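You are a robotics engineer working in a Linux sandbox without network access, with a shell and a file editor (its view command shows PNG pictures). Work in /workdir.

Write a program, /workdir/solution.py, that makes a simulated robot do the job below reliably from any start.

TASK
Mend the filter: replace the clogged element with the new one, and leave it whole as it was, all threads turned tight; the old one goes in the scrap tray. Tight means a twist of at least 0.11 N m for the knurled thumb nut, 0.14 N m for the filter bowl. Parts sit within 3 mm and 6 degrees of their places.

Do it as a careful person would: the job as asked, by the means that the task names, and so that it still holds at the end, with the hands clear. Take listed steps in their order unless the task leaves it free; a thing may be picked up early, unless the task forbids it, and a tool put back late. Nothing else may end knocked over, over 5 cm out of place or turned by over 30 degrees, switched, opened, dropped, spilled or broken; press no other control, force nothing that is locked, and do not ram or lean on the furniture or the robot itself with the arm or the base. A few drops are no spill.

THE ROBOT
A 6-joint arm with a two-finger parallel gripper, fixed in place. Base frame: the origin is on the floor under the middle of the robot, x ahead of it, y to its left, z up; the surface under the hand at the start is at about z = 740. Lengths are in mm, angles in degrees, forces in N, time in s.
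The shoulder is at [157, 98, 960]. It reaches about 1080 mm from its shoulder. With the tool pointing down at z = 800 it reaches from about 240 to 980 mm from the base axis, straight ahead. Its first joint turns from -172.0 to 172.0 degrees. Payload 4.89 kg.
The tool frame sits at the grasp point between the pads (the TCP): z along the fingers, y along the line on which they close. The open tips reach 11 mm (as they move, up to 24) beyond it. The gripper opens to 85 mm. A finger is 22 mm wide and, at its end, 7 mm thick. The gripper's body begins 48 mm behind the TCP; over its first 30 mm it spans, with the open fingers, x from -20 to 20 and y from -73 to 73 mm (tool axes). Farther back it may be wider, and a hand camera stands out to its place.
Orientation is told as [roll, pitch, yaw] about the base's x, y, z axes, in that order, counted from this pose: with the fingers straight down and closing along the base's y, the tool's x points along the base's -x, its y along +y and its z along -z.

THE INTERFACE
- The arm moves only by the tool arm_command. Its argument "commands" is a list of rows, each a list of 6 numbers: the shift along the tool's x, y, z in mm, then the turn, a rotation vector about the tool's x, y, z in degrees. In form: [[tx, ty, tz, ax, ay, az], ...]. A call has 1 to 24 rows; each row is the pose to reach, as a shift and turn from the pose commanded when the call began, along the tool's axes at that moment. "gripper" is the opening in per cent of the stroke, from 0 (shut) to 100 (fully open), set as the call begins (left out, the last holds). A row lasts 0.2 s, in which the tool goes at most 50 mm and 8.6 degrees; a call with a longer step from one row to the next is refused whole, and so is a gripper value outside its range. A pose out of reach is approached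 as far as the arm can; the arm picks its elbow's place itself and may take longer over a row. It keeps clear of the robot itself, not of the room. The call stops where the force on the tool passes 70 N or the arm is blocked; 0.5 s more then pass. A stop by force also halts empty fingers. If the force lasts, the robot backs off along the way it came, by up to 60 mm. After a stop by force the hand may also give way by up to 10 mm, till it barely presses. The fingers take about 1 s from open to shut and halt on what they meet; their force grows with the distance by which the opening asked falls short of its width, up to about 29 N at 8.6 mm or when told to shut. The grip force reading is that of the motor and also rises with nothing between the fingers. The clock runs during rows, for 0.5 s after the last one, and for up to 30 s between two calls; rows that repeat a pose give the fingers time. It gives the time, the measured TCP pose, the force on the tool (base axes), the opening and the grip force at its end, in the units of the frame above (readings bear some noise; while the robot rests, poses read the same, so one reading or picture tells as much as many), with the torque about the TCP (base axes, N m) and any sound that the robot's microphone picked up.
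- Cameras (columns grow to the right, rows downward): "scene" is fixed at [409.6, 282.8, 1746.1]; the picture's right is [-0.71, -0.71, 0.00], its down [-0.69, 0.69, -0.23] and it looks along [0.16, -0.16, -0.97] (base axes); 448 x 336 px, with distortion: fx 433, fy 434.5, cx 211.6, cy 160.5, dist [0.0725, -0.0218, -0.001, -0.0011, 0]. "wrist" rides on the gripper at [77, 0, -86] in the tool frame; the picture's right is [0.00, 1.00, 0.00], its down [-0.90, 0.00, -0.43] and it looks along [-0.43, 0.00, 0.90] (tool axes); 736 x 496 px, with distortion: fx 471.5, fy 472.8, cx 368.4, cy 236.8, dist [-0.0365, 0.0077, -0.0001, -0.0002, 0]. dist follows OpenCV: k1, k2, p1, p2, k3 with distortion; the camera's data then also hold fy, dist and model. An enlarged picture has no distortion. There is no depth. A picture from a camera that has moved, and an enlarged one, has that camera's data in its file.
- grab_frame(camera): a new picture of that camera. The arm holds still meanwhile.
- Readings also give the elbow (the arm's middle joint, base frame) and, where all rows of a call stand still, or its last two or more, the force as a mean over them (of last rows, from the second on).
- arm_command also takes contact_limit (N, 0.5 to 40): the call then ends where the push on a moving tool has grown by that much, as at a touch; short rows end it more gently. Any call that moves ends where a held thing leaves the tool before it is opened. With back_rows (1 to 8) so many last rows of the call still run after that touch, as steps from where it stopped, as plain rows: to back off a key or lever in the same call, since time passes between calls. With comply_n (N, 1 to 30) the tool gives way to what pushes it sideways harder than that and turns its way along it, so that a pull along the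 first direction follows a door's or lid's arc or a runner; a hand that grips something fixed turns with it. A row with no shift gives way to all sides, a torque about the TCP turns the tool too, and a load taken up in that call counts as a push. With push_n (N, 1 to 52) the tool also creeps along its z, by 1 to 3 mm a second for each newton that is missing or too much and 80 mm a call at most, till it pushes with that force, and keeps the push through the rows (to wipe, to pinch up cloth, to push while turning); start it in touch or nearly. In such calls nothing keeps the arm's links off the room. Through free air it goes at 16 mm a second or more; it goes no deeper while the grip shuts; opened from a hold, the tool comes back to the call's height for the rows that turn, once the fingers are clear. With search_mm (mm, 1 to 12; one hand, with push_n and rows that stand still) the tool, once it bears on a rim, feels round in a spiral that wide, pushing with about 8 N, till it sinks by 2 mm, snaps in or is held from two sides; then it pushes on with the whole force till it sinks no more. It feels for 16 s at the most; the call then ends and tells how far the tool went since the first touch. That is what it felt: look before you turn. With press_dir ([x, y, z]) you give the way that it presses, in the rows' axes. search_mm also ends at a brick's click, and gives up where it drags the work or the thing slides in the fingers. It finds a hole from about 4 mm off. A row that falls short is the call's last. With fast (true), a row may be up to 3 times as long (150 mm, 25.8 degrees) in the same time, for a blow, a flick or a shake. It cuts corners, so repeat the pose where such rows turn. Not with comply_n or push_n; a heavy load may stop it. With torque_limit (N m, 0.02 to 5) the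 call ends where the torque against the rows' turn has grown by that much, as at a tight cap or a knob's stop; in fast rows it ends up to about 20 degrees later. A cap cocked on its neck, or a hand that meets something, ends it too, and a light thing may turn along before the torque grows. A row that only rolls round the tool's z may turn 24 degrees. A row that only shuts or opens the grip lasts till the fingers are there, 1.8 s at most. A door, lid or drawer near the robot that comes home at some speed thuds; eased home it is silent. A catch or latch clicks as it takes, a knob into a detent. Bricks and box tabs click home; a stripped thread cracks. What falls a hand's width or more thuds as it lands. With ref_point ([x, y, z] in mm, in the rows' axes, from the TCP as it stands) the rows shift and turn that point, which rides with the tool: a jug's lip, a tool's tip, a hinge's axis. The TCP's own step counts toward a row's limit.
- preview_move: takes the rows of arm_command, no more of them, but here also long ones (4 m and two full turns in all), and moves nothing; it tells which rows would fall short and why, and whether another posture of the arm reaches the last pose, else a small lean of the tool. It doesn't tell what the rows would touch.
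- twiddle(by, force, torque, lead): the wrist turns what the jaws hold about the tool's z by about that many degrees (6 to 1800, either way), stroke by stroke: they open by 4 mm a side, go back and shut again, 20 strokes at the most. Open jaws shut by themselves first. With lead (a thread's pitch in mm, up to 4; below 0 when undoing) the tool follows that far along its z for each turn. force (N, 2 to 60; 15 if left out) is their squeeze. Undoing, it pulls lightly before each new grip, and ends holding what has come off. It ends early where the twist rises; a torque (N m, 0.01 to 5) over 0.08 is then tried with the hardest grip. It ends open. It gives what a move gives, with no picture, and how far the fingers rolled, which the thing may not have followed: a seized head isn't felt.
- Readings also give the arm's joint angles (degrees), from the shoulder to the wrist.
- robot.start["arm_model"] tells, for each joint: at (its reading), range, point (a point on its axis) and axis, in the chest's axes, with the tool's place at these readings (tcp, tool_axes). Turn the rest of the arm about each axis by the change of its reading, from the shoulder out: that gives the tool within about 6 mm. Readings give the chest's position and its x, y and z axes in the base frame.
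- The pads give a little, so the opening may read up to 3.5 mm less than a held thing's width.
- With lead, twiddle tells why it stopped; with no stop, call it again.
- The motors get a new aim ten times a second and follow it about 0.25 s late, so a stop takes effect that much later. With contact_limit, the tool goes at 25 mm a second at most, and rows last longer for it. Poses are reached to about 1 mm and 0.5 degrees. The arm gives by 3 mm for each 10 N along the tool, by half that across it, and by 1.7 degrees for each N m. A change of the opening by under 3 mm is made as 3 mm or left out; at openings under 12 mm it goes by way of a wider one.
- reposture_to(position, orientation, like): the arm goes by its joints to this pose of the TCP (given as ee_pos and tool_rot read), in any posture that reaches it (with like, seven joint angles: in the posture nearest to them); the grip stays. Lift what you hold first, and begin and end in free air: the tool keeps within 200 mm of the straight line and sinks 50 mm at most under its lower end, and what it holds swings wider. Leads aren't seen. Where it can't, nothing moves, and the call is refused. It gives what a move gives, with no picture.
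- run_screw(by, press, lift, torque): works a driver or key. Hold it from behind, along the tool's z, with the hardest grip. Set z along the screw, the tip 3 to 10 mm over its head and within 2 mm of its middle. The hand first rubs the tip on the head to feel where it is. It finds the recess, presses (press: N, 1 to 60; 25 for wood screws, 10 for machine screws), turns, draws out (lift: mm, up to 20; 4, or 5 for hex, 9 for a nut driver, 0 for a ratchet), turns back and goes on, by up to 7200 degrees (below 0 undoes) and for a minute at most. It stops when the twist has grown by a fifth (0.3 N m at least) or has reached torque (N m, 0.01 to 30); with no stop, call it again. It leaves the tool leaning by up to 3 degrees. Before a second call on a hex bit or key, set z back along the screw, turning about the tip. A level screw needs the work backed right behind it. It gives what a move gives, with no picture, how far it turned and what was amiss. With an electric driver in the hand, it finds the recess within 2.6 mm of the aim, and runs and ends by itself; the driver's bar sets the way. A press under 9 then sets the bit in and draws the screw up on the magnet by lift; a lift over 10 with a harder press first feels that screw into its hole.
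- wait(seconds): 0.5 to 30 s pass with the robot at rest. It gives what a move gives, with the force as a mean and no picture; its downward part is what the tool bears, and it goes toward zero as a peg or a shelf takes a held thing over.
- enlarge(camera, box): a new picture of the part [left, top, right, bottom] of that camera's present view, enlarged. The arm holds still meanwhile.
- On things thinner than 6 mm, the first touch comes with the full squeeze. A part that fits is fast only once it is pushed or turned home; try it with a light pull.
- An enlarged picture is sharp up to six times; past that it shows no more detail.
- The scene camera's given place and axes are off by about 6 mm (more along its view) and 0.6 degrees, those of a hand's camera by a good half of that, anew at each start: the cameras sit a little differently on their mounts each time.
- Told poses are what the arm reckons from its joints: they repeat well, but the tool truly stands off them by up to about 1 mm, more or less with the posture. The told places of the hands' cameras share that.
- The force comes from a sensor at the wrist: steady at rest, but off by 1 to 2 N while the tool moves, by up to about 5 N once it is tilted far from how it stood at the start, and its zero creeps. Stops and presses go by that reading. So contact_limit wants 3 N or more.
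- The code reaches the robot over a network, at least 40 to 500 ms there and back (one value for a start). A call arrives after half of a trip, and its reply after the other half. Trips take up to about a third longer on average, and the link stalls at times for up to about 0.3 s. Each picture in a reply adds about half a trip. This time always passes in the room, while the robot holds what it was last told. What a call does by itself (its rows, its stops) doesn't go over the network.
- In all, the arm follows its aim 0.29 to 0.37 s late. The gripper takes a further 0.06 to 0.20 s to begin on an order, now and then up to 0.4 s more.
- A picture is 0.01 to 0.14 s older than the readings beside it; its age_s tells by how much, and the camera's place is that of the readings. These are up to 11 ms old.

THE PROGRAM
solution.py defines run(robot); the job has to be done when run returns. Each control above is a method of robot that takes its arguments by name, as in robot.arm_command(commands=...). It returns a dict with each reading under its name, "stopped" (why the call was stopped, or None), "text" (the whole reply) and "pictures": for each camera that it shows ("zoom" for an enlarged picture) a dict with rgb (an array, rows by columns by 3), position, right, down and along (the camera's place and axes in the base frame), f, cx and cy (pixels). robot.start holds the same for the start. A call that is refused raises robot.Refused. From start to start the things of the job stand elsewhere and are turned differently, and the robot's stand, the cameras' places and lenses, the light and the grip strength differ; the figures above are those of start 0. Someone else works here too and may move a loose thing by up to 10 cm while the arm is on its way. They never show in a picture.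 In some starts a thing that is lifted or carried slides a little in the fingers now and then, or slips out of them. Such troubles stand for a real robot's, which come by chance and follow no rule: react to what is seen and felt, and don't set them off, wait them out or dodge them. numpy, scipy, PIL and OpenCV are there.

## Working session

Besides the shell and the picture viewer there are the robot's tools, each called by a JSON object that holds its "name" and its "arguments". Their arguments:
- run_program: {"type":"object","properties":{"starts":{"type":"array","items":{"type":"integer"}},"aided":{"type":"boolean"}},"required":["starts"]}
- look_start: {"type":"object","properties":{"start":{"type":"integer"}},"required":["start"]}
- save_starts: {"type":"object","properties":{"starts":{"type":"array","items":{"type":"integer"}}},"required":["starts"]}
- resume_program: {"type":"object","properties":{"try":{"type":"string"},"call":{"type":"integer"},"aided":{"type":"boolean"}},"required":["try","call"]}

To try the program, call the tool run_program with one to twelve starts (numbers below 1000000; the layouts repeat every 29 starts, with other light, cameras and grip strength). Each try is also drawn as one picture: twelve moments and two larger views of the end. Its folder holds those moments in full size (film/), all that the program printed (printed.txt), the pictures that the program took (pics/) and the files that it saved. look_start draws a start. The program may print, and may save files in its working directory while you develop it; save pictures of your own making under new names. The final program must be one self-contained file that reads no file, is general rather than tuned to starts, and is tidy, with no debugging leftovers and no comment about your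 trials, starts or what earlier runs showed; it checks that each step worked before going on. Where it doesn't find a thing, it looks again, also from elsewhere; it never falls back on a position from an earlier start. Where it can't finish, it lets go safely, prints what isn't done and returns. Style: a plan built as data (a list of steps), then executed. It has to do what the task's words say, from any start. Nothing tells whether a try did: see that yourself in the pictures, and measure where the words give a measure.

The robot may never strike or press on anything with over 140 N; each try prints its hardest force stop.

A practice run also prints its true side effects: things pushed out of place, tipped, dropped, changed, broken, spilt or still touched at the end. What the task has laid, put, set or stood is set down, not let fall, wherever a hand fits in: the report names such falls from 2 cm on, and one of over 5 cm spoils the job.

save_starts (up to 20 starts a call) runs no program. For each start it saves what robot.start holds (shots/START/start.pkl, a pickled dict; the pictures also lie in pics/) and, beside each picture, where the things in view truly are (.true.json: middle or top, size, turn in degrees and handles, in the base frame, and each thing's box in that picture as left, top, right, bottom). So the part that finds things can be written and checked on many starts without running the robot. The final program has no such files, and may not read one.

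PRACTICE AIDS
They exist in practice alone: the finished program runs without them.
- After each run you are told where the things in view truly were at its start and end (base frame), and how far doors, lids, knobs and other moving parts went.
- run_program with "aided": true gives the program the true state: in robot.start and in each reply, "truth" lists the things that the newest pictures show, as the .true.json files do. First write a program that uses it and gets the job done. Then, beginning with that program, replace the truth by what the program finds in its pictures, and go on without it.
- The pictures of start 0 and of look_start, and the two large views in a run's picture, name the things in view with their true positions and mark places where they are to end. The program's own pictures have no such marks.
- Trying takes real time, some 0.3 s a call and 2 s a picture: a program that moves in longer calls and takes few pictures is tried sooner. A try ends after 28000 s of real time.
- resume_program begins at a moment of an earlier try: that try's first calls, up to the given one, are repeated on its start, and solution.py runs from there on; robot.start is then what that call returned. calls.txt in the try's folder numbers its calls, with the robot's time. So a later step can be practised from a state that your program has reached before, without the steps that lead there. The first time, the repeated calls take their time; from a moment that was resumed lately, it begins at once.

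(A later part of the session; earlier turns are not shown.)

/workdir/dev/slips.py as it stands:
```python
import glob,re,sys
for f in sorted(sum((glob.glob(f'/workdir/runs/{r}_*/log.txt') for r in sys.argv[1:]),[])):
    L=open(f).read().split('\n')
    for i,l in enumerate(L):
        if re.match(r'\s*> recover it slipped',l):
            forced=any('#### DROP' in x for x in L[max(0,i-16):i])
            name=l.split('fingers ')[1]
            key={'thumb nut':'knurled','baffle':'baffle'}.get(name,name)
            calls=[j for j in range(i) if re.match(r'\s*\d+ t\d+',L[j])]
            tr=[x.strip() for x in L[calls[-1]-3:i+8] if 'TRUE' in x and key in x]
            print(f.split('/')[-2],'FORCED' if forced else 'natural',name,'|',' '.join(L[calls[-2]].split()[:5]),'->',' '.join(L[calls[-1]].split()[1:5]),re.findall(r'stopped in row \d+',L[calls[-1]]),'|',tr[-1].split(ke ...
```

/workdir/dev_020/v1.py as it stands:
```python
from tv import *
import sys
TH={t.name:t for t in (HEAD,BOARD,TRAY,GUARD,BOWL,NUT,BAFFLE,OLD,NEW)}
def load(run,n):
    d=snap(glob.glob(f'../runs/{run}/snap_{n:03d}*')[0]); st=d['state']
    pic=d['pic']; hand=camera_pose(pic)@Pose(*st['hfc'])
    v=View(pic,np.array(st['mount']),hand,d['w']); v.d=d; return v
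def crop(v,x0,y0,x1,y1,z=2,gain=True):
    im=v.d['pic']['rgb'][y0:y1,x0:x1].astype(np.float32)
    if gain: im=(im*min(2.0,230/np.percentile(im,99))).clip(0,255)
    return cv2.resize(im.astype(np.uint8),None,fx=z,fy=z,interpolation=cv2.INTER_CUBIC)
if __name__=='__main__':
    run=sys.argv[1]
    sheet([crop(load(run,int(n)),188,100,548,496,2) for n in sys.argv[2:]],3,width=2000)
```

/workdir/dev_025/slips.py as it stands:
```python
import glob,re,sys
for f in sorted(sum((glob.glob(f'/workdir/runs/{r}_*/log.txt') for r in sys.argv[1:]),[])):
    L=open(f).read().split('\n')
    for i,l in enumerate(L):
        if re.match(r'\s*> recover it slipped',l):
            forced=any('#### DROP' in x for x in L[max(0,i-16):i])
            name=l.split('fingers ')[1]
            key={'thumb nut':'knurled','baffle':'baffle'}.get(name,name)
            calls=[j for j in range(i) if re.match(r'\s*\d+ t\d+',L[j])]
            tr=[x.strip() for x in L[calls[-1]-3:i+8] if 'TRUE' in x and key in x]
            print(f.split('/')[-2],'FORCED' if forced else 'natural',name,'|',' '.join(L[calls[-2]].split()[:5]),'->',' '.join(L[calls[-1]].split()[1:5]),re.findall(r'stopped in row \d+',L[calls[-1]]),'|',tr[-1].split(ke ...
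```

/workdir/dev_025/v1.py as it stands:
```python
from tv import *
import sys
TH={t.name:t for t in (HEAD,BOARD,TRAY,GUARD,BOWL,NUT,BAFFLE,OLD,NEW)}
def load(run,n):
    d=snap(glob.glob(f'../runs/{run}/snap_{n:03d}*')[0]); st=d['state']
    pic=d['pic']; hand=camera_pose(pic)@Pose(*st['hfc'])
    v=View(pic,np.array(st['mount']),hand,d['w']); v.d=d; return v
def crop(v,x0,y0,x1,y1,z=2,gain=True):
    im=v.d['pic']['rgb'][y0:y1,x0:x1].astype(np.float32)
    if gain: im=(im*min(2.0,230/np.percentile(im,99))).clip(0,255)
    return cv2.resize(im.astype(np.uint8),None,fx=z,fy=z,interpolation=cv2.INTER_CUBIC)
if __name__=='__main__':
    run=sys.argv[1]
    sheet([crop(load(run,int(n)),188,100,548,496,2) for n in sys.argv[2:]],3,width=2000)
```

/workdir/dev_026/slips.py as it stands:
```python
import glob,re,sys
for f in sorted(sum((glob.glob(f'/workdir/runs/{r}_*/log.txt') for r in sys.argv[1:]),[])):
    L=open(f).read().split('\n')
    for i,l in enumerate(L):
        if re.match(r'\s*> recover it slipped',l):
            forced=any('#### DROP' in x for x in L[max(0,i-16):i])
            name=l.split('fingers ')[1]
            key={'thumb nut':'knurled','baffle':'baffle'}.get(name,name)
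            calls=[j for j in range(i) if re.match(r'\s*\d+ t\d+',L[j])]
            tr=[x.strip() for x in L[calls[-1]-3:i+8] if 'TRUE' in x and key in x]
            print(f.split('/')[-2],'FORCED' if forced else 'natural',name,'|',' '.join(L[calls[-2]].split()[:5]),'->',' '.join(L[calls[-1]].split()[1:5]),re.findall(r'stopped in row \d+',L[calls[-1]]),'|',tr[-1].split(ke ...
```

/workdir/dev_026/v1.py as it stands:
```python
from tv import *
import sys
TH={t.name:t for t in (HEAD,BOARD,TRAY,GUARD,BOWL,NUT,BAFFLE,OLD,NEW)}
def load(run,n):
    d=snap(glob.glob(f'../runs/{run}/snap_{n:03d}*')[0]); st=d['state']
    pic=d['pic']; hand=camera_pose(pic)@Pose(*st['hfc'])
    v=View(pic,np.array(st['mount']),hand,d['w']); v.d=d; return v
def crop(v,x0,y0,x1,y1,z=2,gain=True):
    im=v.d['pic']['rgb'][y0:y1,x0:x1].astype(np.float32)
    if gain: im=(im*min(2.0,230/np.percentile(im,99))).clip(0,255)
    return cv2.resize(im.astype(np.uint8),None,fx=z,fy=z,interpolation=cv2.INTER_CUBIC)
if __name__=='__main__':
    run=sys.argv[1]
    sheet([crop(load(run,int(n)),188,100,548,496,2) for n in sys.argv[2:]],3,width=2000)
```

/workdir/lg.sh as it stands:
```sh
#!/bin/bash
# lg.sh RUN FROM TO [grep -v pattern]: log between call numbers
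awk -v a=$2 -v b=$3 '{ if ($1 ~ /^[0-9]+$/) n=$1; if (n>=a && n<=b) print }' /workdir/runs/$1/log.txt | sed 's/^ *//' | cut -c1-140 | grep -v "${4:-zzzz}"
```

{"name": "run_program", "arguments": {"starts": [124,125,126,127,128,129,130,131,132,133,134,135], "aided": true}}

```text
start 124: the program ran to its end; ended at 689 s after 336 calls; force stops 0; side effects: none; picture: runs/028_start124/film.png
truly, at the start (base frame, mm): filter head middle [646.0, 186.0, 796.0], turned -116.0 degrees; new element middle [616.0, 361.0, 773.0], turned 171.0 degrees; knurled thumb nut middle [646.0, 186.0, 851.0], turned -116.0 degrees; filter bowl middle [646.0, 186.0, 833.0], turned -116.0 degrees; bowl guard middle [646.0, 186.0, 828.0], turned -116.0 degrees; clogged element middle [646.0, 186.0, 815.0], turned -116.0 degrees; scrap tray top [574.0, 6.0, 744.0], turned -55.0 degrees; scrap tray middle [574.0, 6.0, 752.0], turned -55.0 degrees; filter service board middle [586.0, 426.0, 747.0], turned -77.0 degrees
truly, at the end (base frame, mm): filter head middle [646.0, 186.0, 796.0], turned -116.0 degrees; new element middle [646.0, 185.0, 815.0], turned -132.0 degrees; knurled thumb nut middle [646.0, 186.0, 851.0], turned -42.0 degrees; filter bowl middle [646.0, 186.0, 833.0], turned 132.0 degrees; bowl guard middle [646.0, 186.0, 828.0], turned -112.0 degrees; clogged element middle [575.0, 6.0, 763.0], turned -116.0 degrees; scrap tray top [574.0, 6.0, 744.0], turned -55.0 degrees; scrap tray middle [574.0, 6.0, 752.0], turned -55.0 degrees
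truly, parts that move: white mailer left front ear turns from 90 (shut) to 0 (open) degrees: -0 at the start, -0 to -0 on the way, -0 at the end; white mailer front wall turns from 90 (shut) to 0 (open) degrees: 0 at the start, 0 to 0 on the way, 0 at the end; white mailer left outer wall turns from 90 (shut) to 0 (open) degrees: -0 at the start, -0 to -0 on the way, -0 at the end; white mailer left wall top turns from 90 (shut) to 0 (open) degrees: -0 at the start, -0 to -0 on the way, -0 at the end; white mailer left inner wall turns from 90 (shut) to 0 (open) degrees: -0 at the start, -0 to -0 on the way, -0 at the end; white mailer right front ear turns from 90 (shut) to 0 (open) degrees: -0 at the start, -0 to -0 on the way, -0 at the end; white mailer right outer wall turns from 90 (shut) to 0 (open) degrees: -0 at the start, -0 to -0 on the way, -0 at the end; white mailer right wall top turns from 90 (shut) to 0 (open) degrees: -0 at the start, -0 to -0 on the way, -0 at the end
stand the new element ready: the new element is no longer where it was
The filter is mended.

start 125: the program ran to its end; ended at 793 s after 329 calls; force stops 0; side effects: none; picture: runs/028_start125/film.png
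truly, at the start (base frame, mm): filter head middle [664.0, 225.0, 796.0], turned -78.0 degrees; new element middle [665.0, 405.0, 754.0], turned -170.0 degrees; filter bowl middle [664.0, 225.0, 833.0], turned -78.0 degrees; bowl guard middle [664.0, 225.0, 828.0], turned -78.0 degrees; clogged element middle [664.0, 225.0, 815.0], turned -78.0 degrees; scrap tray top [673.0, 47.0, 744.0], turned -75.0 degrees; scrap tray middle [673.0, 47.0, 752.0], turned -75.0 degrees
truly, at the end (base frame, mm): filter head middle [664.0, 224.0, 796.0], turned -79.0 degrees; new element middle [664.0, 224.0, 815.0], turned -38.0 degrees; knurled thumb nut middle [664.0, 224.0, 851.0], turned -7.0 degrees; filter bowl middle [664.0, 224.0, 833.0], turned 169.0 degrees; bowl guard middle [664.0, 224.0, 828.0], turned -78.0 degrees; clogged element middle [671.0, 48.0, 763.0], turned -79.0 degrees; scrap tray top [673.0, 47.0, 744.0], turned -75.0 degrees; scrap tray middle [673.0, 47.0, 752.0], turned -75.0 degrees
The filter is mended.

start 126: the program ran to its end; ended at 772 s after 329 calls; force stops 0; side effects: none; picture: runs/028_start126/film.png
truly, at the start (base frame, mm): filter head middle [764.0, 271.0, 796.0], turned -113.0 degrees; new element middle [719.0, 577.0, 773.0], turned 86.0 degrees; filter bowl middle [764.0, 271.0, 833.0], turned -113.0 degrees; bowl guard middle [764.0, 271.0, 828.0], turned -113.0 degrees; clogged element middle [764.0, 271.0, 815.0], turned -113.0 degrees; scrap tray top [697.0, 105.0, 744.0], turned -74.0 degrees; scrap tray middle [697.0, 105.0, 752.0], turned -74.0 degrees
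truly, at the end (base frame, mm): filter head middle [765.0, 270.0, 796.0], turned -113.0 degrees; new element middle [765.0, 270.0, 815.0], turned 16.0 degrees; filter bowl middle [765.0, 270.0, 833.0], turned 131.0 degrees; bowl guard middle [765.0, 270.0, 828.0], turned -113.0 degrees; clogged element middle [697.0, 105.0, 763.0], turned -113.0 degrees; scrap tray top [697.0, 105.0, 744.0], turned -74.0 degrees; scrap tray middle [697.0, 105.0, 752.0], turned -74.0 degrees
The filter is mended.

start 127: the program ran to its end; ended at 731 s after 330 calls; force stops 0; side effects: none; picture: runs/028_start127/film.png
truly, at the start (base frame, mm): filter head middle [801.0, 146.0, 796.0], turned -105.0 degrees; new element middle [745.0, 322.0, 773.0], turned -135.0 degrees; baffle disc middle [801.0, 146.0, 839.0], turned -105.0 degrees; filter bowl middle [801.0, 146.0, 833.0], turned -105.0 degrees; bowl guard middle [801.0, 146.0, 828.0], turned -105.0 degrees; clogged element middle [801.0, 146.0, 815.0], turned -105.0 degrees; scrap tray top [745.0, -52.0, 744.0], turned -115.0 degrees; filter service board middle [742.0, 425.0, 747.0], turned -87.0 degrees
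truly, at the end (base frame, mm): filter head middle [801.0, 145.0, 796.0], turned -105.0 degrees; filter bowl middle [801.0, 145.0, 833.0], turned 140.0 degrees; bowl guard middle [801.0, 145.0, 828.0], turned -105.0 degrees; clogged element middle [744.0, -51.0, 763.0], turned -105.0 degrees; scrap tray top [745.0, -52.0, 744.0], turned -115.0 degrees; scrap tray middle [745.0, -52.0, 752.0], turned -115.0 degrees
The filter is mended.

start 128: the program ran to its end; ended at 749 s after 313 calls; force stops 0; side effects: none; picture: runs/028_start128/film.png
truly, at the start (base frame, mm): filter head middle [705.0, 353.0, 796.0], turned -84.0 degrees; new element middle [676.0, 509.0, 773.0], turned 32.0 degrees; filter bowl middle [705.0, 353.0, 833.0], turned -84.0 degrees; bowl guard middle [705.0, 353.0, 828.0], turned -84.0 degrees; scrap tray top [651.0, 100.0, 744.0], turned -54.0 degrees; scrap tray middle [651.0, 100.0, 752.0], turned -54.0 degrees
truly, at the end (base frame, mm): filter head middle [705.0, 353.0, 796.0], turned -85.0 degrees; new element middle [705.0, 353.0, 815.0], turned 32.0 degrees; filter bowl middle [705.0, 353.0, 833.0], turned 163.0 degrees; bowl guard middle [705.0, 353.0, 828.0], turned -85.0 degrees; clogged element middle [651.0, 101.0, 763.0], turned -84.0 degrees; scrap tray top [651.0, 100.0, 744.0], turned -54.0 degrees; scrap tray middle [651.0, 100.0, 752.0], turned -54.0 degrees
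The filter is mended.

start 129: the program ran to its end; ended at 774 s after 329 calls; force stops 0; side effects: none; picture: runs/028_start129/film.png
truly, at the start (base frame, mm): filter head middle [760.0, 70.0, 796.0], turned -156.0 degrees; new element middle [769.0, 242.0, 754.0], turned 59.0 degrees; baffle disc middle [760.0, 70.0, 839.0], turned -156.0 degrees; filter bowl middle [760.0, 70.0, 833.0], turned -156.0 degrees; bowl guard middle [760.0, 70.0, 828.0], turned -156.0 degrees; clogged element middle [760.0, 70.0, 815.0], turned -156.0 degrees; scrap tray top [667.0, -82.0, 744.0], turned -101.0 degrees; scrap tray middle [667.0, -82.0, 752.0], turned -101.0 degrees; filter service board middle [709.0, 369.0, 747.0], turned -120.0 degrees
truly, at the end (base frame, mm): filter head middle [760.0, 69.0, 796.0], turned -156.0 degrees; new element middle [760.0, 70.0, 815.0], turned 144.0 degrees; baffle disc middle [759.0, 70.0, 839.0], turned -156.0 degrees; knurled thumb nut middle [760.0, 69.0, 851.0], turned -87.0 degrees; filter bowl middle [760.0, 69.0, 833.0], turned 92.0 degrees; bowl guard middle [760.0, 69.0, 828.0], turned -156.0 degrees; clogged element middle [667.0, -83.0, 763.0], turned -156.0 degrees; scrap tray top [667.0, -82.0, 744.0], turned -101.0 degrees; scrap tray middle [667.0, -82.0, 752.0], turned -101.0 degrees
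The filter is mended.

start 130: the program ran to its end; ended at 913 s after 445 calls; force stops 0; side effects: none; picture: runs/028_start130/film.png
truly, at the start (base frame, mm): filter head middle [547.0, 214.0, 796.0], turned -102.0 degrees; new element middle [658.0, 360.0, 773.0], turned 148.0 degrees; filter bowl middle [547.0, 214.0, 833.0], turned -102.0 degrees; bowl guard middle [547.0, 214.0, 828.0], turned -102.0 degrees; clogged element middle [547.0, 214.0, 815.0], turned -102.0 degrees; scrap tray top [593.0, 6.0, 744.0], turned -92.0 degrees
truly, at the end (base frame, mm): filter head middle [547.0, 213.0, 796.0], turned -102.0 degrees; new element middle [547.0, 213.0, 815.0], turned 107.0 degrees; knurled thumb nut middle [547.0, 213.0, 851.0], turned -30.0 degrees; filter bowl middle [547.0, 213.0, 833.0], turned 117.0 degrees; bowl guard middle [547.0, 213.0, 828.0], turned 85.0 degrees; clogged element middle [592.0, 6.0, 763.0], turned -102.0 degrees; scrap tray top [593.0, 6.0, 744.0], turned -92.0 degrees; scrap tray middle [593.0, 6.0, 752.0], turned -92.0 degrees; air filter leaflet middle [898.0, 165.0, 873.0], turned -81.0 degrees
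push the guard home: it slipped out of the fingers
push the guard home: the bowl guard cannot be kept in sight
The filter is mended.

start 131: the program ran to its end; ended at 657 s after 317 calls; force stops 0; side effects: none; picture: runs/028_start131/film.png
truly, at the start (base frame, mm): filter head middle [698.0, 205.0, 796.0], turned -145.0 degrees; new element middle [737.0, 415.0, 759.0], turned 25.0 degrees; knurled thumb nut middle [698.0, 205.0, 851.0], turned -145.0 degrees; filter bowl middle [698.0, 205.0, 833.0], turned -145.0 degrees; bowl guard middle [698.0, 205.0, 828.0], turned -145.0 degrees; clogged element middle [698.0, 205.0, 815.0], turned -145.0 degrees; scrap tray top [640.0, 45.0, 744.0], turned -90.0 degrees; scrap tray middle [640.0, 45.0, 752.0], turned -90.0 degrees
truly, at the end (base frame, mm): filter head middle [698.0, 205.0, 796.0], turned -145.0 degrees; new element middle [698.0, 205.0, 815.0], turned 85.0 degrees; filter bowl middle [698.0, 205.0, 833.0], turned 102.0 degrees; bowl guard middle [698.0, 205.0, 828.0], turned -144.0 degrees; clogged element middle [637.0, 45.0, 763.0], turned -144.0 degrees; scrap tray top [640.0, 45.0, 744.0], turned -90.0 degrees; scrap tray middle [640.0, 45.0, 752.0], turned -90.0 degrees
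The filter is mended.

start 132: the program ran to its end; ended at 785 s after 349 calls; force stops 0; side effects: none; picture: runs/028_start132/film.png
truly, at the start (base frame, mm): filter head middle [732.0, 244.0, 796.0], turned -74.0 degrees; new element middle [717.0, 379.0, 754.0], turned -16.0 degrees; filter bowl middle [732.0, 244.0, 833.0], turned -74.0 degrees; bowl guard middle [732.0, 244.0, 828.0], turned -74.0 degrees; scrap tray top [661.0, 66.0, 744.0], turned -101.0 degrees; filter service board middle [684.0, 550.0, 747.0], turned -106.0 degrees
truly, at the end (base frame, mm): filter head middle [732.0, 244.0, 796.0], turned -74.0 degrees; new element middle [731.0, 244.0, 815.0], turned 93.0 degrees; filter bowl middle [732.0, 244.0, 833.0], turned 174.0 degrees; bowl guard middle [732.0, 244.0, 828.0], turned -73.0 degrees; clogged element middle [665.0, 65.0, 763.0], turned -74.0 degrees; scrap tray top [661.0, 66.0, 744.0], turned -101.0 degrees; scrap tray middle [661.0, 66.0, 752.0], turned -101.0 degrees
fit the baffle: the baffle has slid in the fingers
The filter is mended.

start 133: the program ran to its end; ended at 1109 s after 479 calls; force stops 1, the hardest at 70 N; side effects: none; picture: runs/028_start133/film.png
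truly, at the start (base frame, mm): filter head middle [653.0, 126.0, 796.0], turned -83.0 degrees; new element middle [529.0, 338.0, 754.0], turned 73.0 degrees; knurled thumb nut middle [653.0, 126.0, 851.0], turned -83.0 degrees; filter bowl middle [653.0, 126.0, 833.0], turned -83.0 degrees; bowl guard middle [653.0, 126.0, 828.0], turned -83.0 degrees; clogged element middle [653.0, 126.0, 815.0], turned -83.0 degrees; scrap tray top [707.0, -77.0, 744.0], turned -102.0 degrees; scrap tray middle [707.0, -77.0, 752.0], turned -102.0 degrees
truly, at the end (base frame, mm): filter head middle [653.0, 124.0, 796.0], turned -84.0 degrees; new element middle [653.0, 125.0, 815.0], turned 132.0 degrees; baffle disc middle [653.0, 124.0, 839.0], turned -82.0 degrees; knurled thumb nut middle [653.0, 124.0, 851.0], turned -13.0 degrees; filter bowl middle [653.0, 124.0, 833.0], turned 165.0 degrees; bowl guard middle [737.0, 468.0, 768.0], turned 158.0 degrees; clogged element middle [704.0, -76.0, 763.0], turned -83.0 degrees; scrap tray top [707.0, -77.0, 744.0], turned -102.0 degrees; scrap tray middle [707.0, -77.0, 752.0], turned -102.0 degrees
pull off the guard: it slipped out of the fingers
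push the guard home: it slipped out of the fingers
push the guard home: the bowl guard fell over
push the guard home: it slipped out of the fingers
push the guard home: the bowl guard fell over
push the guard home: the bowl guard fell over
push the guard home: it slipped out of the fingers
push the guard home: the bowl guard fell over
Not done: push the guard home; take the hand away

start 134: the program ran to its end; ended at 730 s after 328 calls; force stops 0; side effects: none; picture: runs/028_start134/film.png
truly, at the start (base frame, mm): filter head middle [656.0, 169.0, 796.0], turned -117.0 degrees; new element middle [635.0, 319.0, 773.0], turned -62.0 degrees; baffle disc middle [656.0, 169.0, 839.0], turned -117.0 degrees; filter bowl middle [656.0, 169.0, 833.0], turned -117.0 degrees; bowl guard middle [656.0, 169.0, 828.0], turned -117.0 degrees; clogged element middle [656.0, 169.0, 815.0], turned -117.0 degrees; scrap tray top [584.0, -52.0, 744.0], turned -103.0 degrees; filter service board middle [605.0, 385.0, 747.0], turned -90.0 degrees
truly, at the end (base frame, mm): filter head middle [656.0, 169.0, 796.0], turned -117.0 degrees; new element middle [656.0, 168.0, 815.0], turned -3.0 degrees; knurled thumb nut middle [656.0, 169.0, 851.0], turned -89.0 degrees; filter bowl middle [656.0, 169.0, 833.0], turned 131.0 degrees; bowl guard middle [656.0, 169.0, 828.0], turned -106.0 degrees; clogged element middle [584.0, -52.0, 763.0], turned -117.0 degrees; scrap tray top [584.0, -52.0, 744.0], turned -103.0 degrees; scrap tray middle [584.0, -52.0, 752.0], turned -103.0 degrees; air filter leaflet middle [890.0, 157.0, 873.0], turned -87.0 degrees
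The filter is mended.

start 135: the program ran to its end; ended at 777 s after 360 calls; force stops 0; side effects: none; picture: runs/028_start135/film.png
truly, at the start (base frame, mm): filter head middle [829.0, 191.0, 796.0], turned -114.0 degrees; new element middle [787.0, 349.0, 773.0], turned -112.0 degrees; filter bowl middle [829.0, 191.0, 833.0], turned -114.0 degrees; bowl guard middle [829.0, 191.0, 828.0], turned -114.0 degrees; scrap tray top [773.0, 21.0, 744.0], turned -66.0 degrees
truly, at the end (base frame, mm): filter head middle [829.0, 190.0, 796.0], turned -113.0 degrees; new element middle [829.0, 190.0, 815.0], turned -61.0 degrees; filter bowl middle [829.0, 190.0, 833.0], turned 135.0 degrees; bowl guard middle [829.0, 190.0, 828.0], turned -113.0 degrees; clogged element middle [770.0, 20.0, 763.0], turned -114.0 degrees; scrap tray top [773.0, 21.0, 744.0], turned -66.0 degrees; scrap tray middle [773.0, 21.0, 752.0], turned -66.0 degrees
screw the bowl tight: the filter bowl did not catch its thread
The filter is mended.
```

```bash
cd /workdir; grep -n "=====\|^ *!" runs/028_start133/log.txt | cut -c1-150; python dev/slips.py 028 2>&1 | tail -30
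```

```text
8: ===== look over the bench at call 0 cpu 0 mount [0. 0. 0. 0. 0. 0.]
22: ===== measure the filter at call 4 cpu 3 mount [0. 0. 0. 0. 0. 0.]
34: ===== stand the new element ready at call 13 cpu 4 mount [ 0.69  2.82  4.65 -0.25  0.18  0.08]
74: ===== pull off the guard at call 34 cpu 5 mount [ 0.69  2.82  4.65 -0.25  0.18  0.08]
93:   ! carry Slipped('it slipped out of the fingers')
94:  ! set_down Slipped('it slipped out of the fingers')
136: ===== unscrew the bowl at call 65 cpu 6 mount [ 0.69  2.82  4.65 -0.25  0.18  0.08]
195: ===== unscrew the thumb nut at call 98 cpu 7 mount [ 0.69  2.82  4.65 -0.25  0.18  0.08]
279: ===== lift off the baffle at call 151 cpu 8 mount [ 0.69  2.82  4.65 -0.25  0.18  0.08]
321: ===== put the clogged element in the scrap tray at call 169 cpu 9 mount [ 0.69  2.82  4.65 -0.25  0.18  0.08]
359: ===== fit the new element at call 189 cpu 10 mount [ 0.69  2.82  4.65 -0.25  0.18  0.08]
406: ===== fit the baffle at call 208 cpu 11 mount [ 0.69  2.82  4.65 -0.25  0.18  0.08]
454: ===== screw the thumb nut tight at call 227 cpu 12 mount [ 0.69  2.82  4.65 -0.25  0.18  0.08]
537: ===== screw the bowl tight at call 275 cpu 13 mount [ 0.69  2.82  4.65 -0.25  0.18  0.08]
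607: ===== push the guard home at call 311 cpu 15 mount [ 0.69  2.82  4.65 -0.25  0.18  0.08]
632:   ! carry Slipped('it slipped out of the fingers')
633:  ! offer Slipped('it slipped out of the fingers')
715:   ! carry Slipped('it slipped out of the fingers')
716:  ! lay_down Slipped('it slipped out of the fingers')
902:   ! carry Slipped('it slipped out of the fingers')
903:  ! lay_down Slipped('it slipped out of the fingers')
956: ===== let go safely at call 478 cpu 26 mount [ 0.69  2.82  4.65 -0.25  0.18  0.08]
028_start130 natural bowl guard | 314 t638 678.8 495.7 840.5 -> t643 584.6 292.8 873.9 ['stopped in row 19'] |  586 275 789 yaw -95 tilt 47
028_start133 natural bowl guard | 42 t89 653.3 125.4 869.7 -> t91 653.5 125.4 949.1 ['stopped in row 5'] |  653 126 829 yaw -85 tilt 0
028_start133 natural bowl guard | 319 t749 719.5 429.1 841.0 -> t753 684.6 266.0 848.3 ['stopped in row 15'] |  699 282 782 yaw -7 tilt 90
028_start133 natural bowl guard | 357 t829 751.2 521.3 801.1 -> t835 711.1 212.2 843.0 ['stopped in row 24'] |  785 120 768 yaw 139 tilt 90
028_start133 natural bowl guard | 451 t1047 736.2 471.0 800.7 -> t1050 726.6 365.3 823.7 ['stopped in row 10'] |  727 391 782 yaw 169 tilt 88
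```

View /workdir/runs/028_start133/film.png

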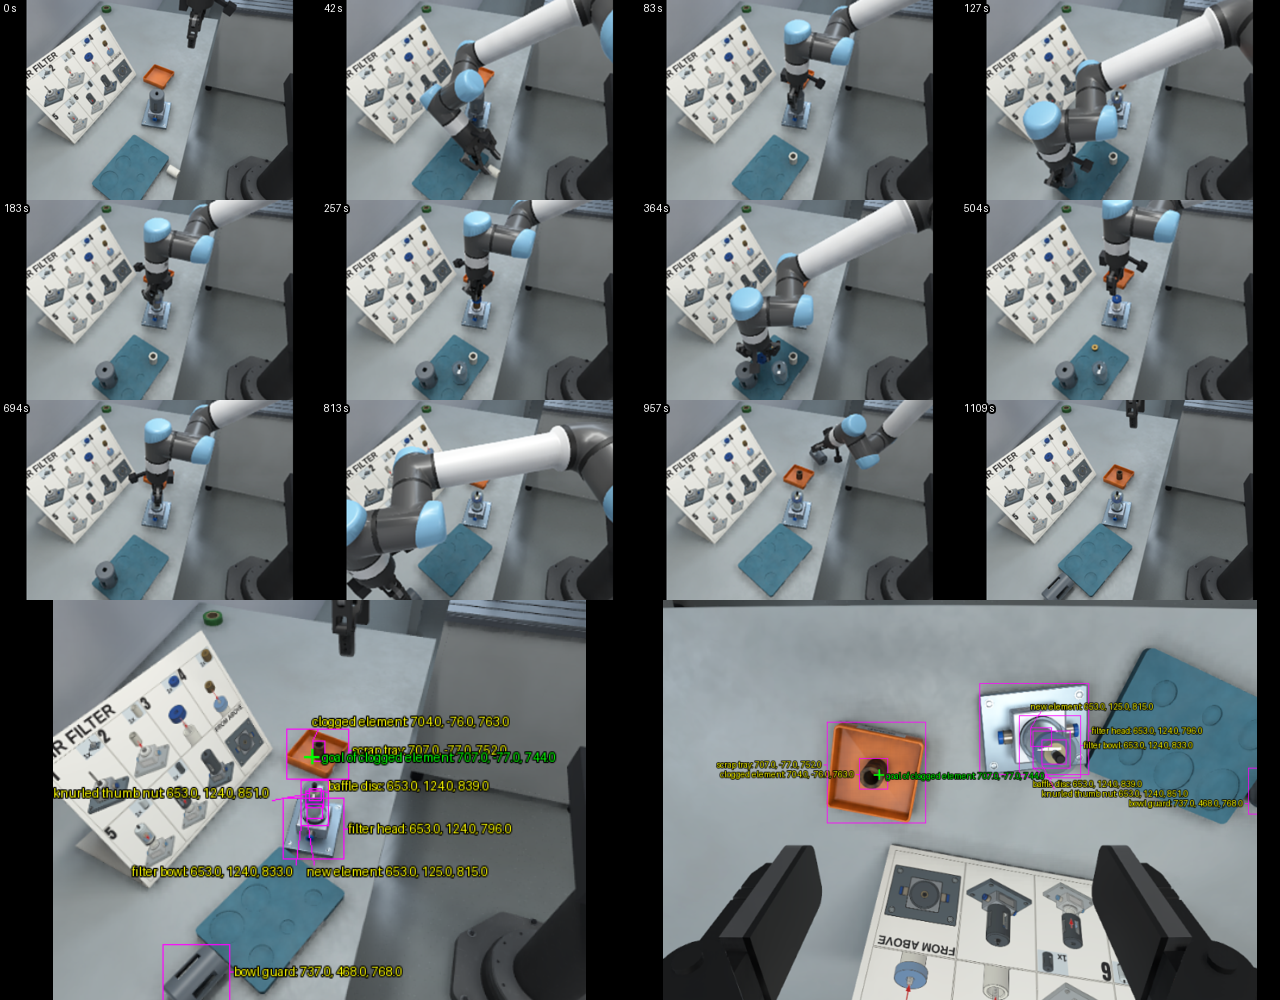

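```bash
cd /workdir; ./lg.sh 028_start133 311 400 "PIC\|< search" | cut -c1-135
```

```text
< sight filter head True [652.9 125.2 740.0 tilt 0 yaw 96] 0.84
< sight clogged element True [703.7 -77.4 743.7 tilt 0 yaw 97] 0.61
< shows_fitted True
===== push the guard home at call 311 cpu 15 mount [ 0.69  2.82  4.65 -0.25  0.18  0.08]
> pick_up bowl guard
312 t734 720.3 429.4 916.7 r 0.0 0.0 0.0 F 0.9 -0.7 -0.7 T 0.04 w 85.3
< sight bowl guard True [719.9 428.8 752.1 tilt 0 yaw 97] 0.84
< best_grasp <719.9 428.8 816.1 y0 p0.0> 10.00
314 t738 719.7 428.6 876.4 r 0.0 -0.1 0.0 F 0.8 -0.6 0.0 T 0.01 w 80.2
< sight bowl guard True [720.0 428.7 752.0 tilt 0 yaw 97] 0.92
316 t740 719.5 428.6 868.1 r 0.0 -0.1 0.0 F 0.9 -0.1 -0.2 T 0.0 w 70.4
317 t744 719.9 429.0 815.8 r 0.0 0.0 0.0 F 1.2 -0.1 0.2 T 0.03 w 70.4
318 t747 719.9 429.1 815.7 r -0.1 0.2 0.0 F 0.9 -0.2 0.2 T 0.01 w 55.8
TRUE bowl guard 720 429 794 yaw -85 tilt 0
319 t749 719.5 429.1 841.0 r 0.0 0.3 0.0 F 1.0 -0.1 -1.7 T 0.02 w 55.8
TRUE bowl guard 720 429 815 yaw -88 tilt 0
HOLD bowl guard [-0.6 -0.1 26. ] tilt 0
> offer bowl guard .
> carry <652.8 125.2 960.4 y-0 p-0.3>
320 t753 684.6 266.0 848.3 r 2.1 -0.6 0.6 F 1.2 -0.5 -0.9 T 0.02 w 34.7 stops so far: 1, the hardest at 70 N stopped in row 15: the for
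TRUE filter head 653 124 796 yaw -84 tilt 0
TRUE new element 653 125 815 yaw 132 tilt 180
TRUE filter bowl 653 124 833 yaw 165 tilt 0
TRUE bowl guard 701 282 782 yaw -9 tilt 88
SLID bowl guard [-15.9  13.4  67. ] tilt 88
TRUE filter service board 667 324 747 yaw -112 tilt 0
! carry Slipped('it slipped out of the fingers')
! offer Slipped('it slipped out of the fingers')
> recover it slipped out of the fingers bowl guard
321 t756 684.6 266.2 848.6 r 2.0 -0.6 0.6 F 0.8 -0.4 -0.6 T 0.01 w 0.0 stops so far: 1, the hardest at 70 N
TRUE bowl guard 699 282 782 yaw -7 tilt 90
322 t758 684.7 265.9 917.7 r 0.0 -0.8 0.6 F 0.5 -0.1 -0.6 T 0.02 w 0.0 stops so far: 1, the hardest at 70 N
> find bowl guard [685.0 268.3 754.0 tilt 0 yaw 0]
323 t759 685.1 268.0 949.7 r 0.0 0.1 -0.2 F 0.5 -0.6 -1.1 T 0.0 w 58.8 stops so far: 1, the hardest at 70 N
TRUE baffle disc 653 124 839 yaw -82 tilt 0
TRUE knurled thumb nut 653 124 851 yaw -13 tilt 0
> pick_up bowl guard
325 t761 699.2 284.7 917.2 r 0.0 0.2 -0.1 F 0.9 -0.5 -0.4 T 0.02 w 85.3 stops so far: 1, the hardest at 70 N
< sight bowl guard True [693.9 242.5 782.1 tilt 90 yaw 83] 0.73
< best_grasp <701.7 308.0 781.9 y83 p50.0> 9.17
< best_grasp <701.7 308.0 781.9 y83 p50.0> 9.17
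327 t766 701.4 308.0 916.9 r 0.3 50.0 83.4 F 0.7 -0.7 -1.5 T -0.1 w 80.2 stops so far: 1, the hardest at 70 N
328 t770 702.0 308.1 850.5 r 0.2 50.0 83.3 F 1.3 -0.4 -0.9 T -0.13 w 80.2 stops so far: 1, the hardest at 70 N
< sight bowl guard True [694.4 242.5 782.6 tilt 90 yaw 83] 0.68
330 t772 701.9 308.0 842.6 r -0.5 49.8 82.7 F 1.4 -0.3 -1.4 T -0.16 w 70.4 stops so far: 1, the hardest at 70 N
331 t778 702.0 308.0 781.2 r 0.1 50.0 83.7 F 0.7 -0.8 -1.2 T -0.08 w 70.4 stops so far: 1, the hardest at 70 N
332 t780 702.0 308.1 781.4 r 0.1 50.0 83.7 F 0.9 -0.8 -1.2 T -0.09 w 56.1 stops so far: 1, the hardest at 70 N
TRUE bowl guard 699 281 782 yaw -7 tilt 90
333 t782 701.9 307.9 806.7 r 0.1 49.9 83.7 F 1.1 -0.2 -2.9 T -0.13 w 56.1 stops so far: 1, the hardest at 70 N
TRUE bowl guard 699 281 807 yaw -6 tilt 90
HOLD bowl guard [17.7 -0.1 20.5] tilt 90
> set_down .
> carry <721.4 429.6 842.1 y0 p-40.6>
334 t786 721.7 429.1 842.2 r -0.2 -40.7 0.1 F 1.1 -0.9 -1.2 T 0.08 w 56.1 stops so far: 1, the hardest at 70 N
TRUE bowl guard 721 429 815 yaw -38 tilt 179
335 t788 721.5 430.2 841.9 r -0.1 -40.6 0.1 F 0.8 -0.9 -1.8 T 0.08 w 56.1 stops so far: 1, the hardest at 70 N
TRUE bowl guard 721 430 815 yaw -38 tilt 179
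< measure_grasp bowl guard 43.22 -0.13 53.99 lean -40.17 match 0.78
337 t790 719.2 429.4 836.6 r -0.3 -40.2 0.2 F 0.7 -0.4 -1.6 T 0.04 w 56.1 stops so far: 1, the hardest at 70 N
TRUE bowl guard 718 429 809 yaw -38 tilt 180
338 t792 719.3 429.3 828.4 r 0.3 -40.0 -0.2 F 0.3 -0.4 -1.3 T 0.06 w 56.1 stops so far: 1, the hardest at 70 N
TRUE bowl guard 719 430 801 yaw -38 tilt 180
339 t794 719.0 430.4 823.4 r 0.3 -40.0 -0.2 F 1.0 -0.7 -0.1 T 0.1 w 56.1 stops so far: 1, the hardest at 70 N stopped in row 9: touch
TRUE bowl guard 718 430 796 yaw -38 tilt 180
340 t796 719.0 430.4 823.4 r 0.3 -40.0 -0.2 F 0.9 -0.8 -0.8 T 0.08 w 70.0 stops so far: 1, the hardest at 70 N
TRUE bowl guard 720 434 795 yaw -38 tilt 175
SLID bowl guard [17.5  3.5 22.4] tilt 175
341 t798 718.6 429.8 917.0 r -0.4 -40.2 0.2 F 0.8 -0.2 -1.2 T 0.0 w 70.0 stops so far: 1, the hardest at 70 N
TRUE bowl guard 751 520 768 yaw -21 tilt 90
342 t801 721.0 430.1 916.9 r -0.2 0.0 -0.1 F 0.5 0.0 -0.4 T 0.01 w 70.0 stops so far: 1, the hardest at 70 N
< sight bowl guard True [735.2 482.2 768.2 tilt 88 yaw 69] 0.63
344 t803 749.5 522.1 917.7 r -0.2 0.0 -0.1 F 1.1 -0.5 -0.7 T 0.01 w 70.0 stops so far: 1, the hardest at 70 N
< sight bowl guard True [735.0 482.1 768.0 tilt 88 yaw 69] 0.73
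> recover the bowl guard fell over bowl guard
346 t805 750.5 522.2 917.7 r -0.2 0.0 -0.1 F 1.0 -0.6 -0.7 T 0.01 w 79.9 stops so far: 1, the hardest at 70 N
> find bowl guard [735.0 482.1 768.0 tilt 88 yaw 69]
347 t807 734.9 481.2 949.8 r 0.0 -0.1 0.0 F 1.0 0.0 -1.0 T 0.02 w 85.3 stops so far: 1, the hardest at 70 N
> pick_up bowl guard
349 t809 749.3 521.4 916.7 r -0.1 -0.1 0.0 F 0.6 -1.1 0.0 T 0.02 w 85.3 stops so far: 1, the hardest at 70 N
< sight bowl guard True [735.2 481.9 768.1 tilt 88 yaw 69] 0.74
< best_grasp <749.7 519.8 777.0 y69 p0.0> 9.31
< best_grasp <749.7 519.8 777.0 y69 p0.0> 9.31
351 t813 749.8 520.2 917.4 r 0.1 -0.4 69.1 F 0.2 0.2 -0.9 T 0.01 w 79.9 stops so far: 1, the hardest at 70 N
352 t818 749.2 519.9 838.5 r 0.0 -0.4 69.0 F 0.8 -0.3 0.3 T 0.03 w 79.9 stops so far: 1, the hardest at 70 N
< sight bowl guard True [735.2 480.6 768.1 tilt 89 yaw 69] 0.53
354 t820 751.0 521.6 830.6 r -0.3 0.0 69.0 F 0.3 -0.1 -0.1 T 0.01 w 70.0 stops so far: 1, the hardest at 70 N
355 t825 751.0 521.1 775.9 r 0.1 0.3 69.0 F 0.4 -0.2 -0.4 T 0.02 w 70.0 stops so far: 1, the hardest at 70 N
356 t827 751.1 521.1 776.3 r 0.1 0.3 68.6 F 0.6 -0.0 -0.1 T 0.03 w 56.1 stops so far: 1, the hardest at 70 N
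357 t829 751.2 521.3 801.1 r 0.1 0.3 68.6 F 0.3 -0.6 -1.6 T 0.01 w 56.1 stops so far: 1, the hardest at 70 N
TRUE bowl guard 751 520 793 yaw -21 tilt 90
HOLD bowl guard [ 1.2 -0.3  8.1] tilt 90
> lay_down
> carry <654.1 -227.5 799.5 y-19 p-0.1>
358 t835 711.1 212.2 843.0 r 0.1 0.0 32.5 F 0.3 0.1 -0.6 T 0.0 w 44.9 stops so far: 1, the hardest at 70 N stopped in row 24: the held 
TRUE bowl guard 803 113 768 yaw 127 tilt 90
SLID bowl guard [ -24.2 -133.2   74.8] tilt 90
! carry Slipped('it slipped out of the fingers')
! lay_down Slipped('it slipped out of the fingers')
> recover it slipped out of the fingers bowl guard
359 t838 711.3 212.1 843.0 r 0.1 0.0 32.6 F 0.6 -0.0 -0.7 T 0.01 w 0.0 stops so far: 1, the hardest at 70 N
TRUE bowl guard 785 120 768 yaw 139 tilt 90
360 t840 710.8 212.1 917.3 r 0.1 0.0 32.6 F 0.4 -0.5 -1.3 T 0.01 w 0.0 stops so far: 1, the hardest at 70 N
> find bowl guard [745.5 234.2 740.0 tilt 0 yaw 0]
361 t843 745.0 234.0 949.8 r -0.1 0.0 0.1 F 0.4 -0.2 -1.2 T 0.04 w 85.3 stops so far: 1, the hardest at 70 N
> pick_up bowl guard
363 t846 784.8 120.0 916.9 r 0.0 0.0 0.1 F 0.6 0.8 -0.7 T 0.02 w 85.3 stops so far: 1, the hardest at 70 N
< sight bowl guard True [812.2 152.5 767.9 tilt 91 yaw -131] 0.80
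< best_grasp <769.2 102.3 769.6 y49 p-40.0> 2.34
< best_grasp <769.2 102.3 769.6 y49 p-40.0> 2.34
365 t849 769.3 102.3 917.1 r -0.2 -40.2 49.2 F 0.8 -0.5 -1.0 T 0.12 w 79.9 stops so far: 1, the hardest at 70 N
366 t854 768.8 102.2 835.4 r 0.1 -40.2 49.5 F 0.7 -0.8 -0.5 T 0.14 w 79.9 stops so far: 1, the hardest at 70 N
< sight bowl guard True [812.2 151.9 768.0 tilt 90 yaw -131] 0.61
368 t856 768.9 102.2 827.3 r 0.1 -40.2 49.5 F 1.3 -0.6 -0.6 T 0.17 w 70.0 stops so far: 1, the hardest at 70 N
369 t860 769.3 102.1 771.1 r -0.1 -39.7 49.2 F 1.2 -0.4 -1.0 T 0.15 w 70.0 stops so far: 1, the hardest at 70 N
370 t863 769.3 102.0 771.2 r -0.1 -39.7 49.3 F 0.9 -0.4 -0.7 T 0.13 w 56.1 stops so far: 1, the hardest at 70 N
371 t865 769.0 102.3 795.9 r -0.1 -39.6 49.2 F 1.3 -0.7 -2.3 T 0.15 w 56.1 stops so far: 1, the hardest at 70 N
TRUE bowl guard 785 120 793 yaw 139 tilt 90
HOLD bowl guard [-16.5  -0.5  17.4] tilt 90
> set_down .
> carry <723.2 427.7 841.7 y-40 p49.9>
372 t871 731.7 368.2 848.1 r 0.0 33.5 -23.9 F 1.4 -0.8 -2.3 T 0.03 w 56.1 stops so far: 1, the hardest at 70 N
TRUE bowl guard 736 366 824 yaw -3 tilt 17
373 t872 723.9 427.7 841.9 r 0.0 49.9 -40.1 F 1.9 -1.3 -2.9 T 0.09 w 56.1 stops so far: 1, the hardest at 70 N
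TRUE bowl guard 722 429 817 yaw -20 tilt 0
374 t874 722.7 427.7 841.9 r 0.1 49.9 -40.0 F 2.0 -1.0 -2.5 T 0.11 w 56.1 stops so far: 1, the hardest at 70 N
TRUE bowl guard 721 429 818 yaw -20 tilt 0
< measure_grasp bowl guard -48.77 -0.06 44.80 lean 49.91 match 0.90
376 t876 722.8 427.8 834.2 r 0.1 49.9 -40.1 F 1.4 -1.2 -2.3 T 0.08 w 56.1 stops so far: 1, the hardest at 70 N
TRUE bowl guard 721 429 810 yaw -20 tilt 0
377 t877 723.8 428.0 825.1 r 0.1 49.9 -40.0 F 1.9 -0.9 -2.4 T 0.14 w 56.1 stops so far: 1, the hardest at 70 N
TRUE bowl guard 722 430 801 yaw -20 tilt 0
378 t880 723.7 427.9 820.5 r 0.1 50.0 -40.1 F 2.0 -0.4 -0.5 T 0.16 w 56.1 stops so far: 1, the hardest at 70 N stopped in row 7: touch
TRUE bowl guard 722 430 796 yaw -20 tilt 0
379 t881 723.7 427.9 820.5 r 0.0 50.0 -40.1 F 1.9 -0.6 -1.2 T 0.16 w 70.0 stops so far: 1, the hardest at 70 N
TRUE bowl guard 723 433 795 yaw -20 tilt 5
SLID bowl guard [-17.1   3.5  19.3] tilt 5
380 t884 723.6 427.7 916.8 r 0.1 49.9 -40.1 F 1.7 -0.6 -2.2 T 0.14 w 70.0 stops so far: 1, the hardest at 70 N
TRUE bowl guard 768 482 768 yaw -23 tilt 90
381 t887 721.0 429.7 917.0 r -0.1 0.0 0.2 F 0.9 -0.2 -0.6 T 0.01 w 70.0 stops so far: 1, the hardest at 70 N
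< sight bowl guard True [751.8 442.9 768.1 tilt 90 yaw 66] 0.90
383 t889 768.2 482.3 916.6 r -0.1 0.0 0.2 F 0.9 -0.5 -0.5 T 0.03 w 70.0 stops so far: 1, the hardest at 70 N
< sight bowl guard True [751.2 442.9 768.2 tilt 90 yaw 67] 0.81
> recover the bowl guard fell over bowl guard
385 t891 768.3 482.1 916.6 r -0.1 0.0 0.2 F 1.0 -0.4 -0.6 T 0.02 w 79.9 stops so far: 1, the hardest at 70 N
> find bowl guard [751.2 442.9 768.2 tilt 90 yaw 67]
386 t893 751.4 442.9 950.7 r 0.0 0.0 0.2 F 0.9 0.5 -0.9 T 0.01 w 85.3 stops so far: 1, the hardest at 70 N
> pick_up bowl guard
388 t895 768.1 481.4 916.6 r -0.1 0.0 0.2 F 0.9 -0.7 -0.7 T 0.02 w 85.3 stops so far: 1, the hardest at 70 N
< sight bowl guard True [751.2 442.9 768.0 tilt 90 yaw 67] 0.82
< best_grasp <767.3 480.1 775.9 y67 p0.0> 9.33
< best_grasp <767.3 480.1 775.9 y67 p0.0> 9.33
390 t899 767.6 480.0 917.3 r 0.0 0.0 66.5 F 0.6 -0.2 -0.6 T 0.01 w 79.9 stops so far: 1, the hardest at 70 N
391 t903 767.3 479.6 836.2 r 0.0 0.0 66.4 F 0.5 -0.1 -0.2 T 0.03 w 79.9 stops so far: 1, the hardest at 70 N
< sight bowl guard True [751.9 442.9 768.2 tilt 90 yaw 66] 0.89
393 t906 766.9 480.8 828.6 r 0.0 0.0 66.9 F 0.5 -0.5 -0.4 T 0.03 w 70.0 stops so far: 1, the hardest at 70 N
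394 t910 766.9 480.2 775.6 r 0.0 0.0 66.9 F 0.9 -0.5 -0.4 T 0.02 w 70.0 stops so far: 1, the hardest at 70 N
395 t913 766.9 480.2 776.0 r 0.0 0.0 66.9 F 1.0 -0.3 -0.2 T 0.02 w 56.1 stops so far: 1, the hardest at 70 N
396 t915 766.9 480.1 800.4 r 0.0 0.0 66.9 F 0.7 -0.5 -1.8 T 0.0 w 56.1 stops so far: 1, the hardest at 70 N
TRUE bowl guard 768 482 793 yaw -23 tilt 90
HOLD bowl guard [-2.2 -0.3  7.4] tilt 90
> lay_down
> carry <654.0 -228.2 799.6 y135 p0.2>
397 t921 719.4 184.6 867.4 r 0.0 -0.2 94.9 F 1.1 -0.3 -1.5 T 0.01 w 56.1 stops so far: 1, the hardest at 70 N
TRUE bowl guard 719 186 860 yaw 5 tilt 90
398 t927 679.0 -65.7 843.4 r 0.2 0.2 119.1 F 1.1 -0.1 -1.3 T 0.02 w 56.1 stops so far: 1, the hardest at 70 N
TRUE bowl guard 678 -64 836 yaw 29 tilt 90
399 t930 654.5 -228.6 811.5 r -0.1 0.2 134.9 F 1.1 0.4 -1.2 T 0.0 w 56.1 stops so far: 1, the hardest at 70 N
TRUE bowl guard 653 -227 804 yaw 45 tilt 90
400 t931 654.6 -228.3 799.5 r -0.1 0.2 134.9 F 0.6 0.0 -0.6 T 0.03 w 56.1 stops so far: 1, the hardest at 70 N
TRUE bowl guard 653 -227 792 yaw 45 tilt 90
```

```bash
cd /workdir/dev; cat t15.py; grep -c "TRUE bowl guard.*tilt 1[78][0-9]" ../runs/02[2-8]*/log.txt | grep -v ":0"; grep -c "TRUE filter bowl.*tilt 1[678][0-9]" ../runs/02[2-8]*/log.txt | grep -v ":0"; python t15.py 028:133:326 028:133:329 028:133:350 028:133:353 028:133:364 028:133:367
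```

```text
from v1 import *
def full(run,n,z=1): 
    v=load(run,n); return crop(v,0,0,736,496,z)
if __name__=='__main__':
    sheet([full('024_start'+a.split(':')[0],int(a.split(':')[1])) if a.count(':')==1 else full(a.split(':')[0]+'_start'+a.split(':')[1],int(a.split(':')[2])) for a in sys.argv[1:]],3,width=2200)
../runs/024_start13/log.txt:2
../runs/028_start133/log.txt:6
```

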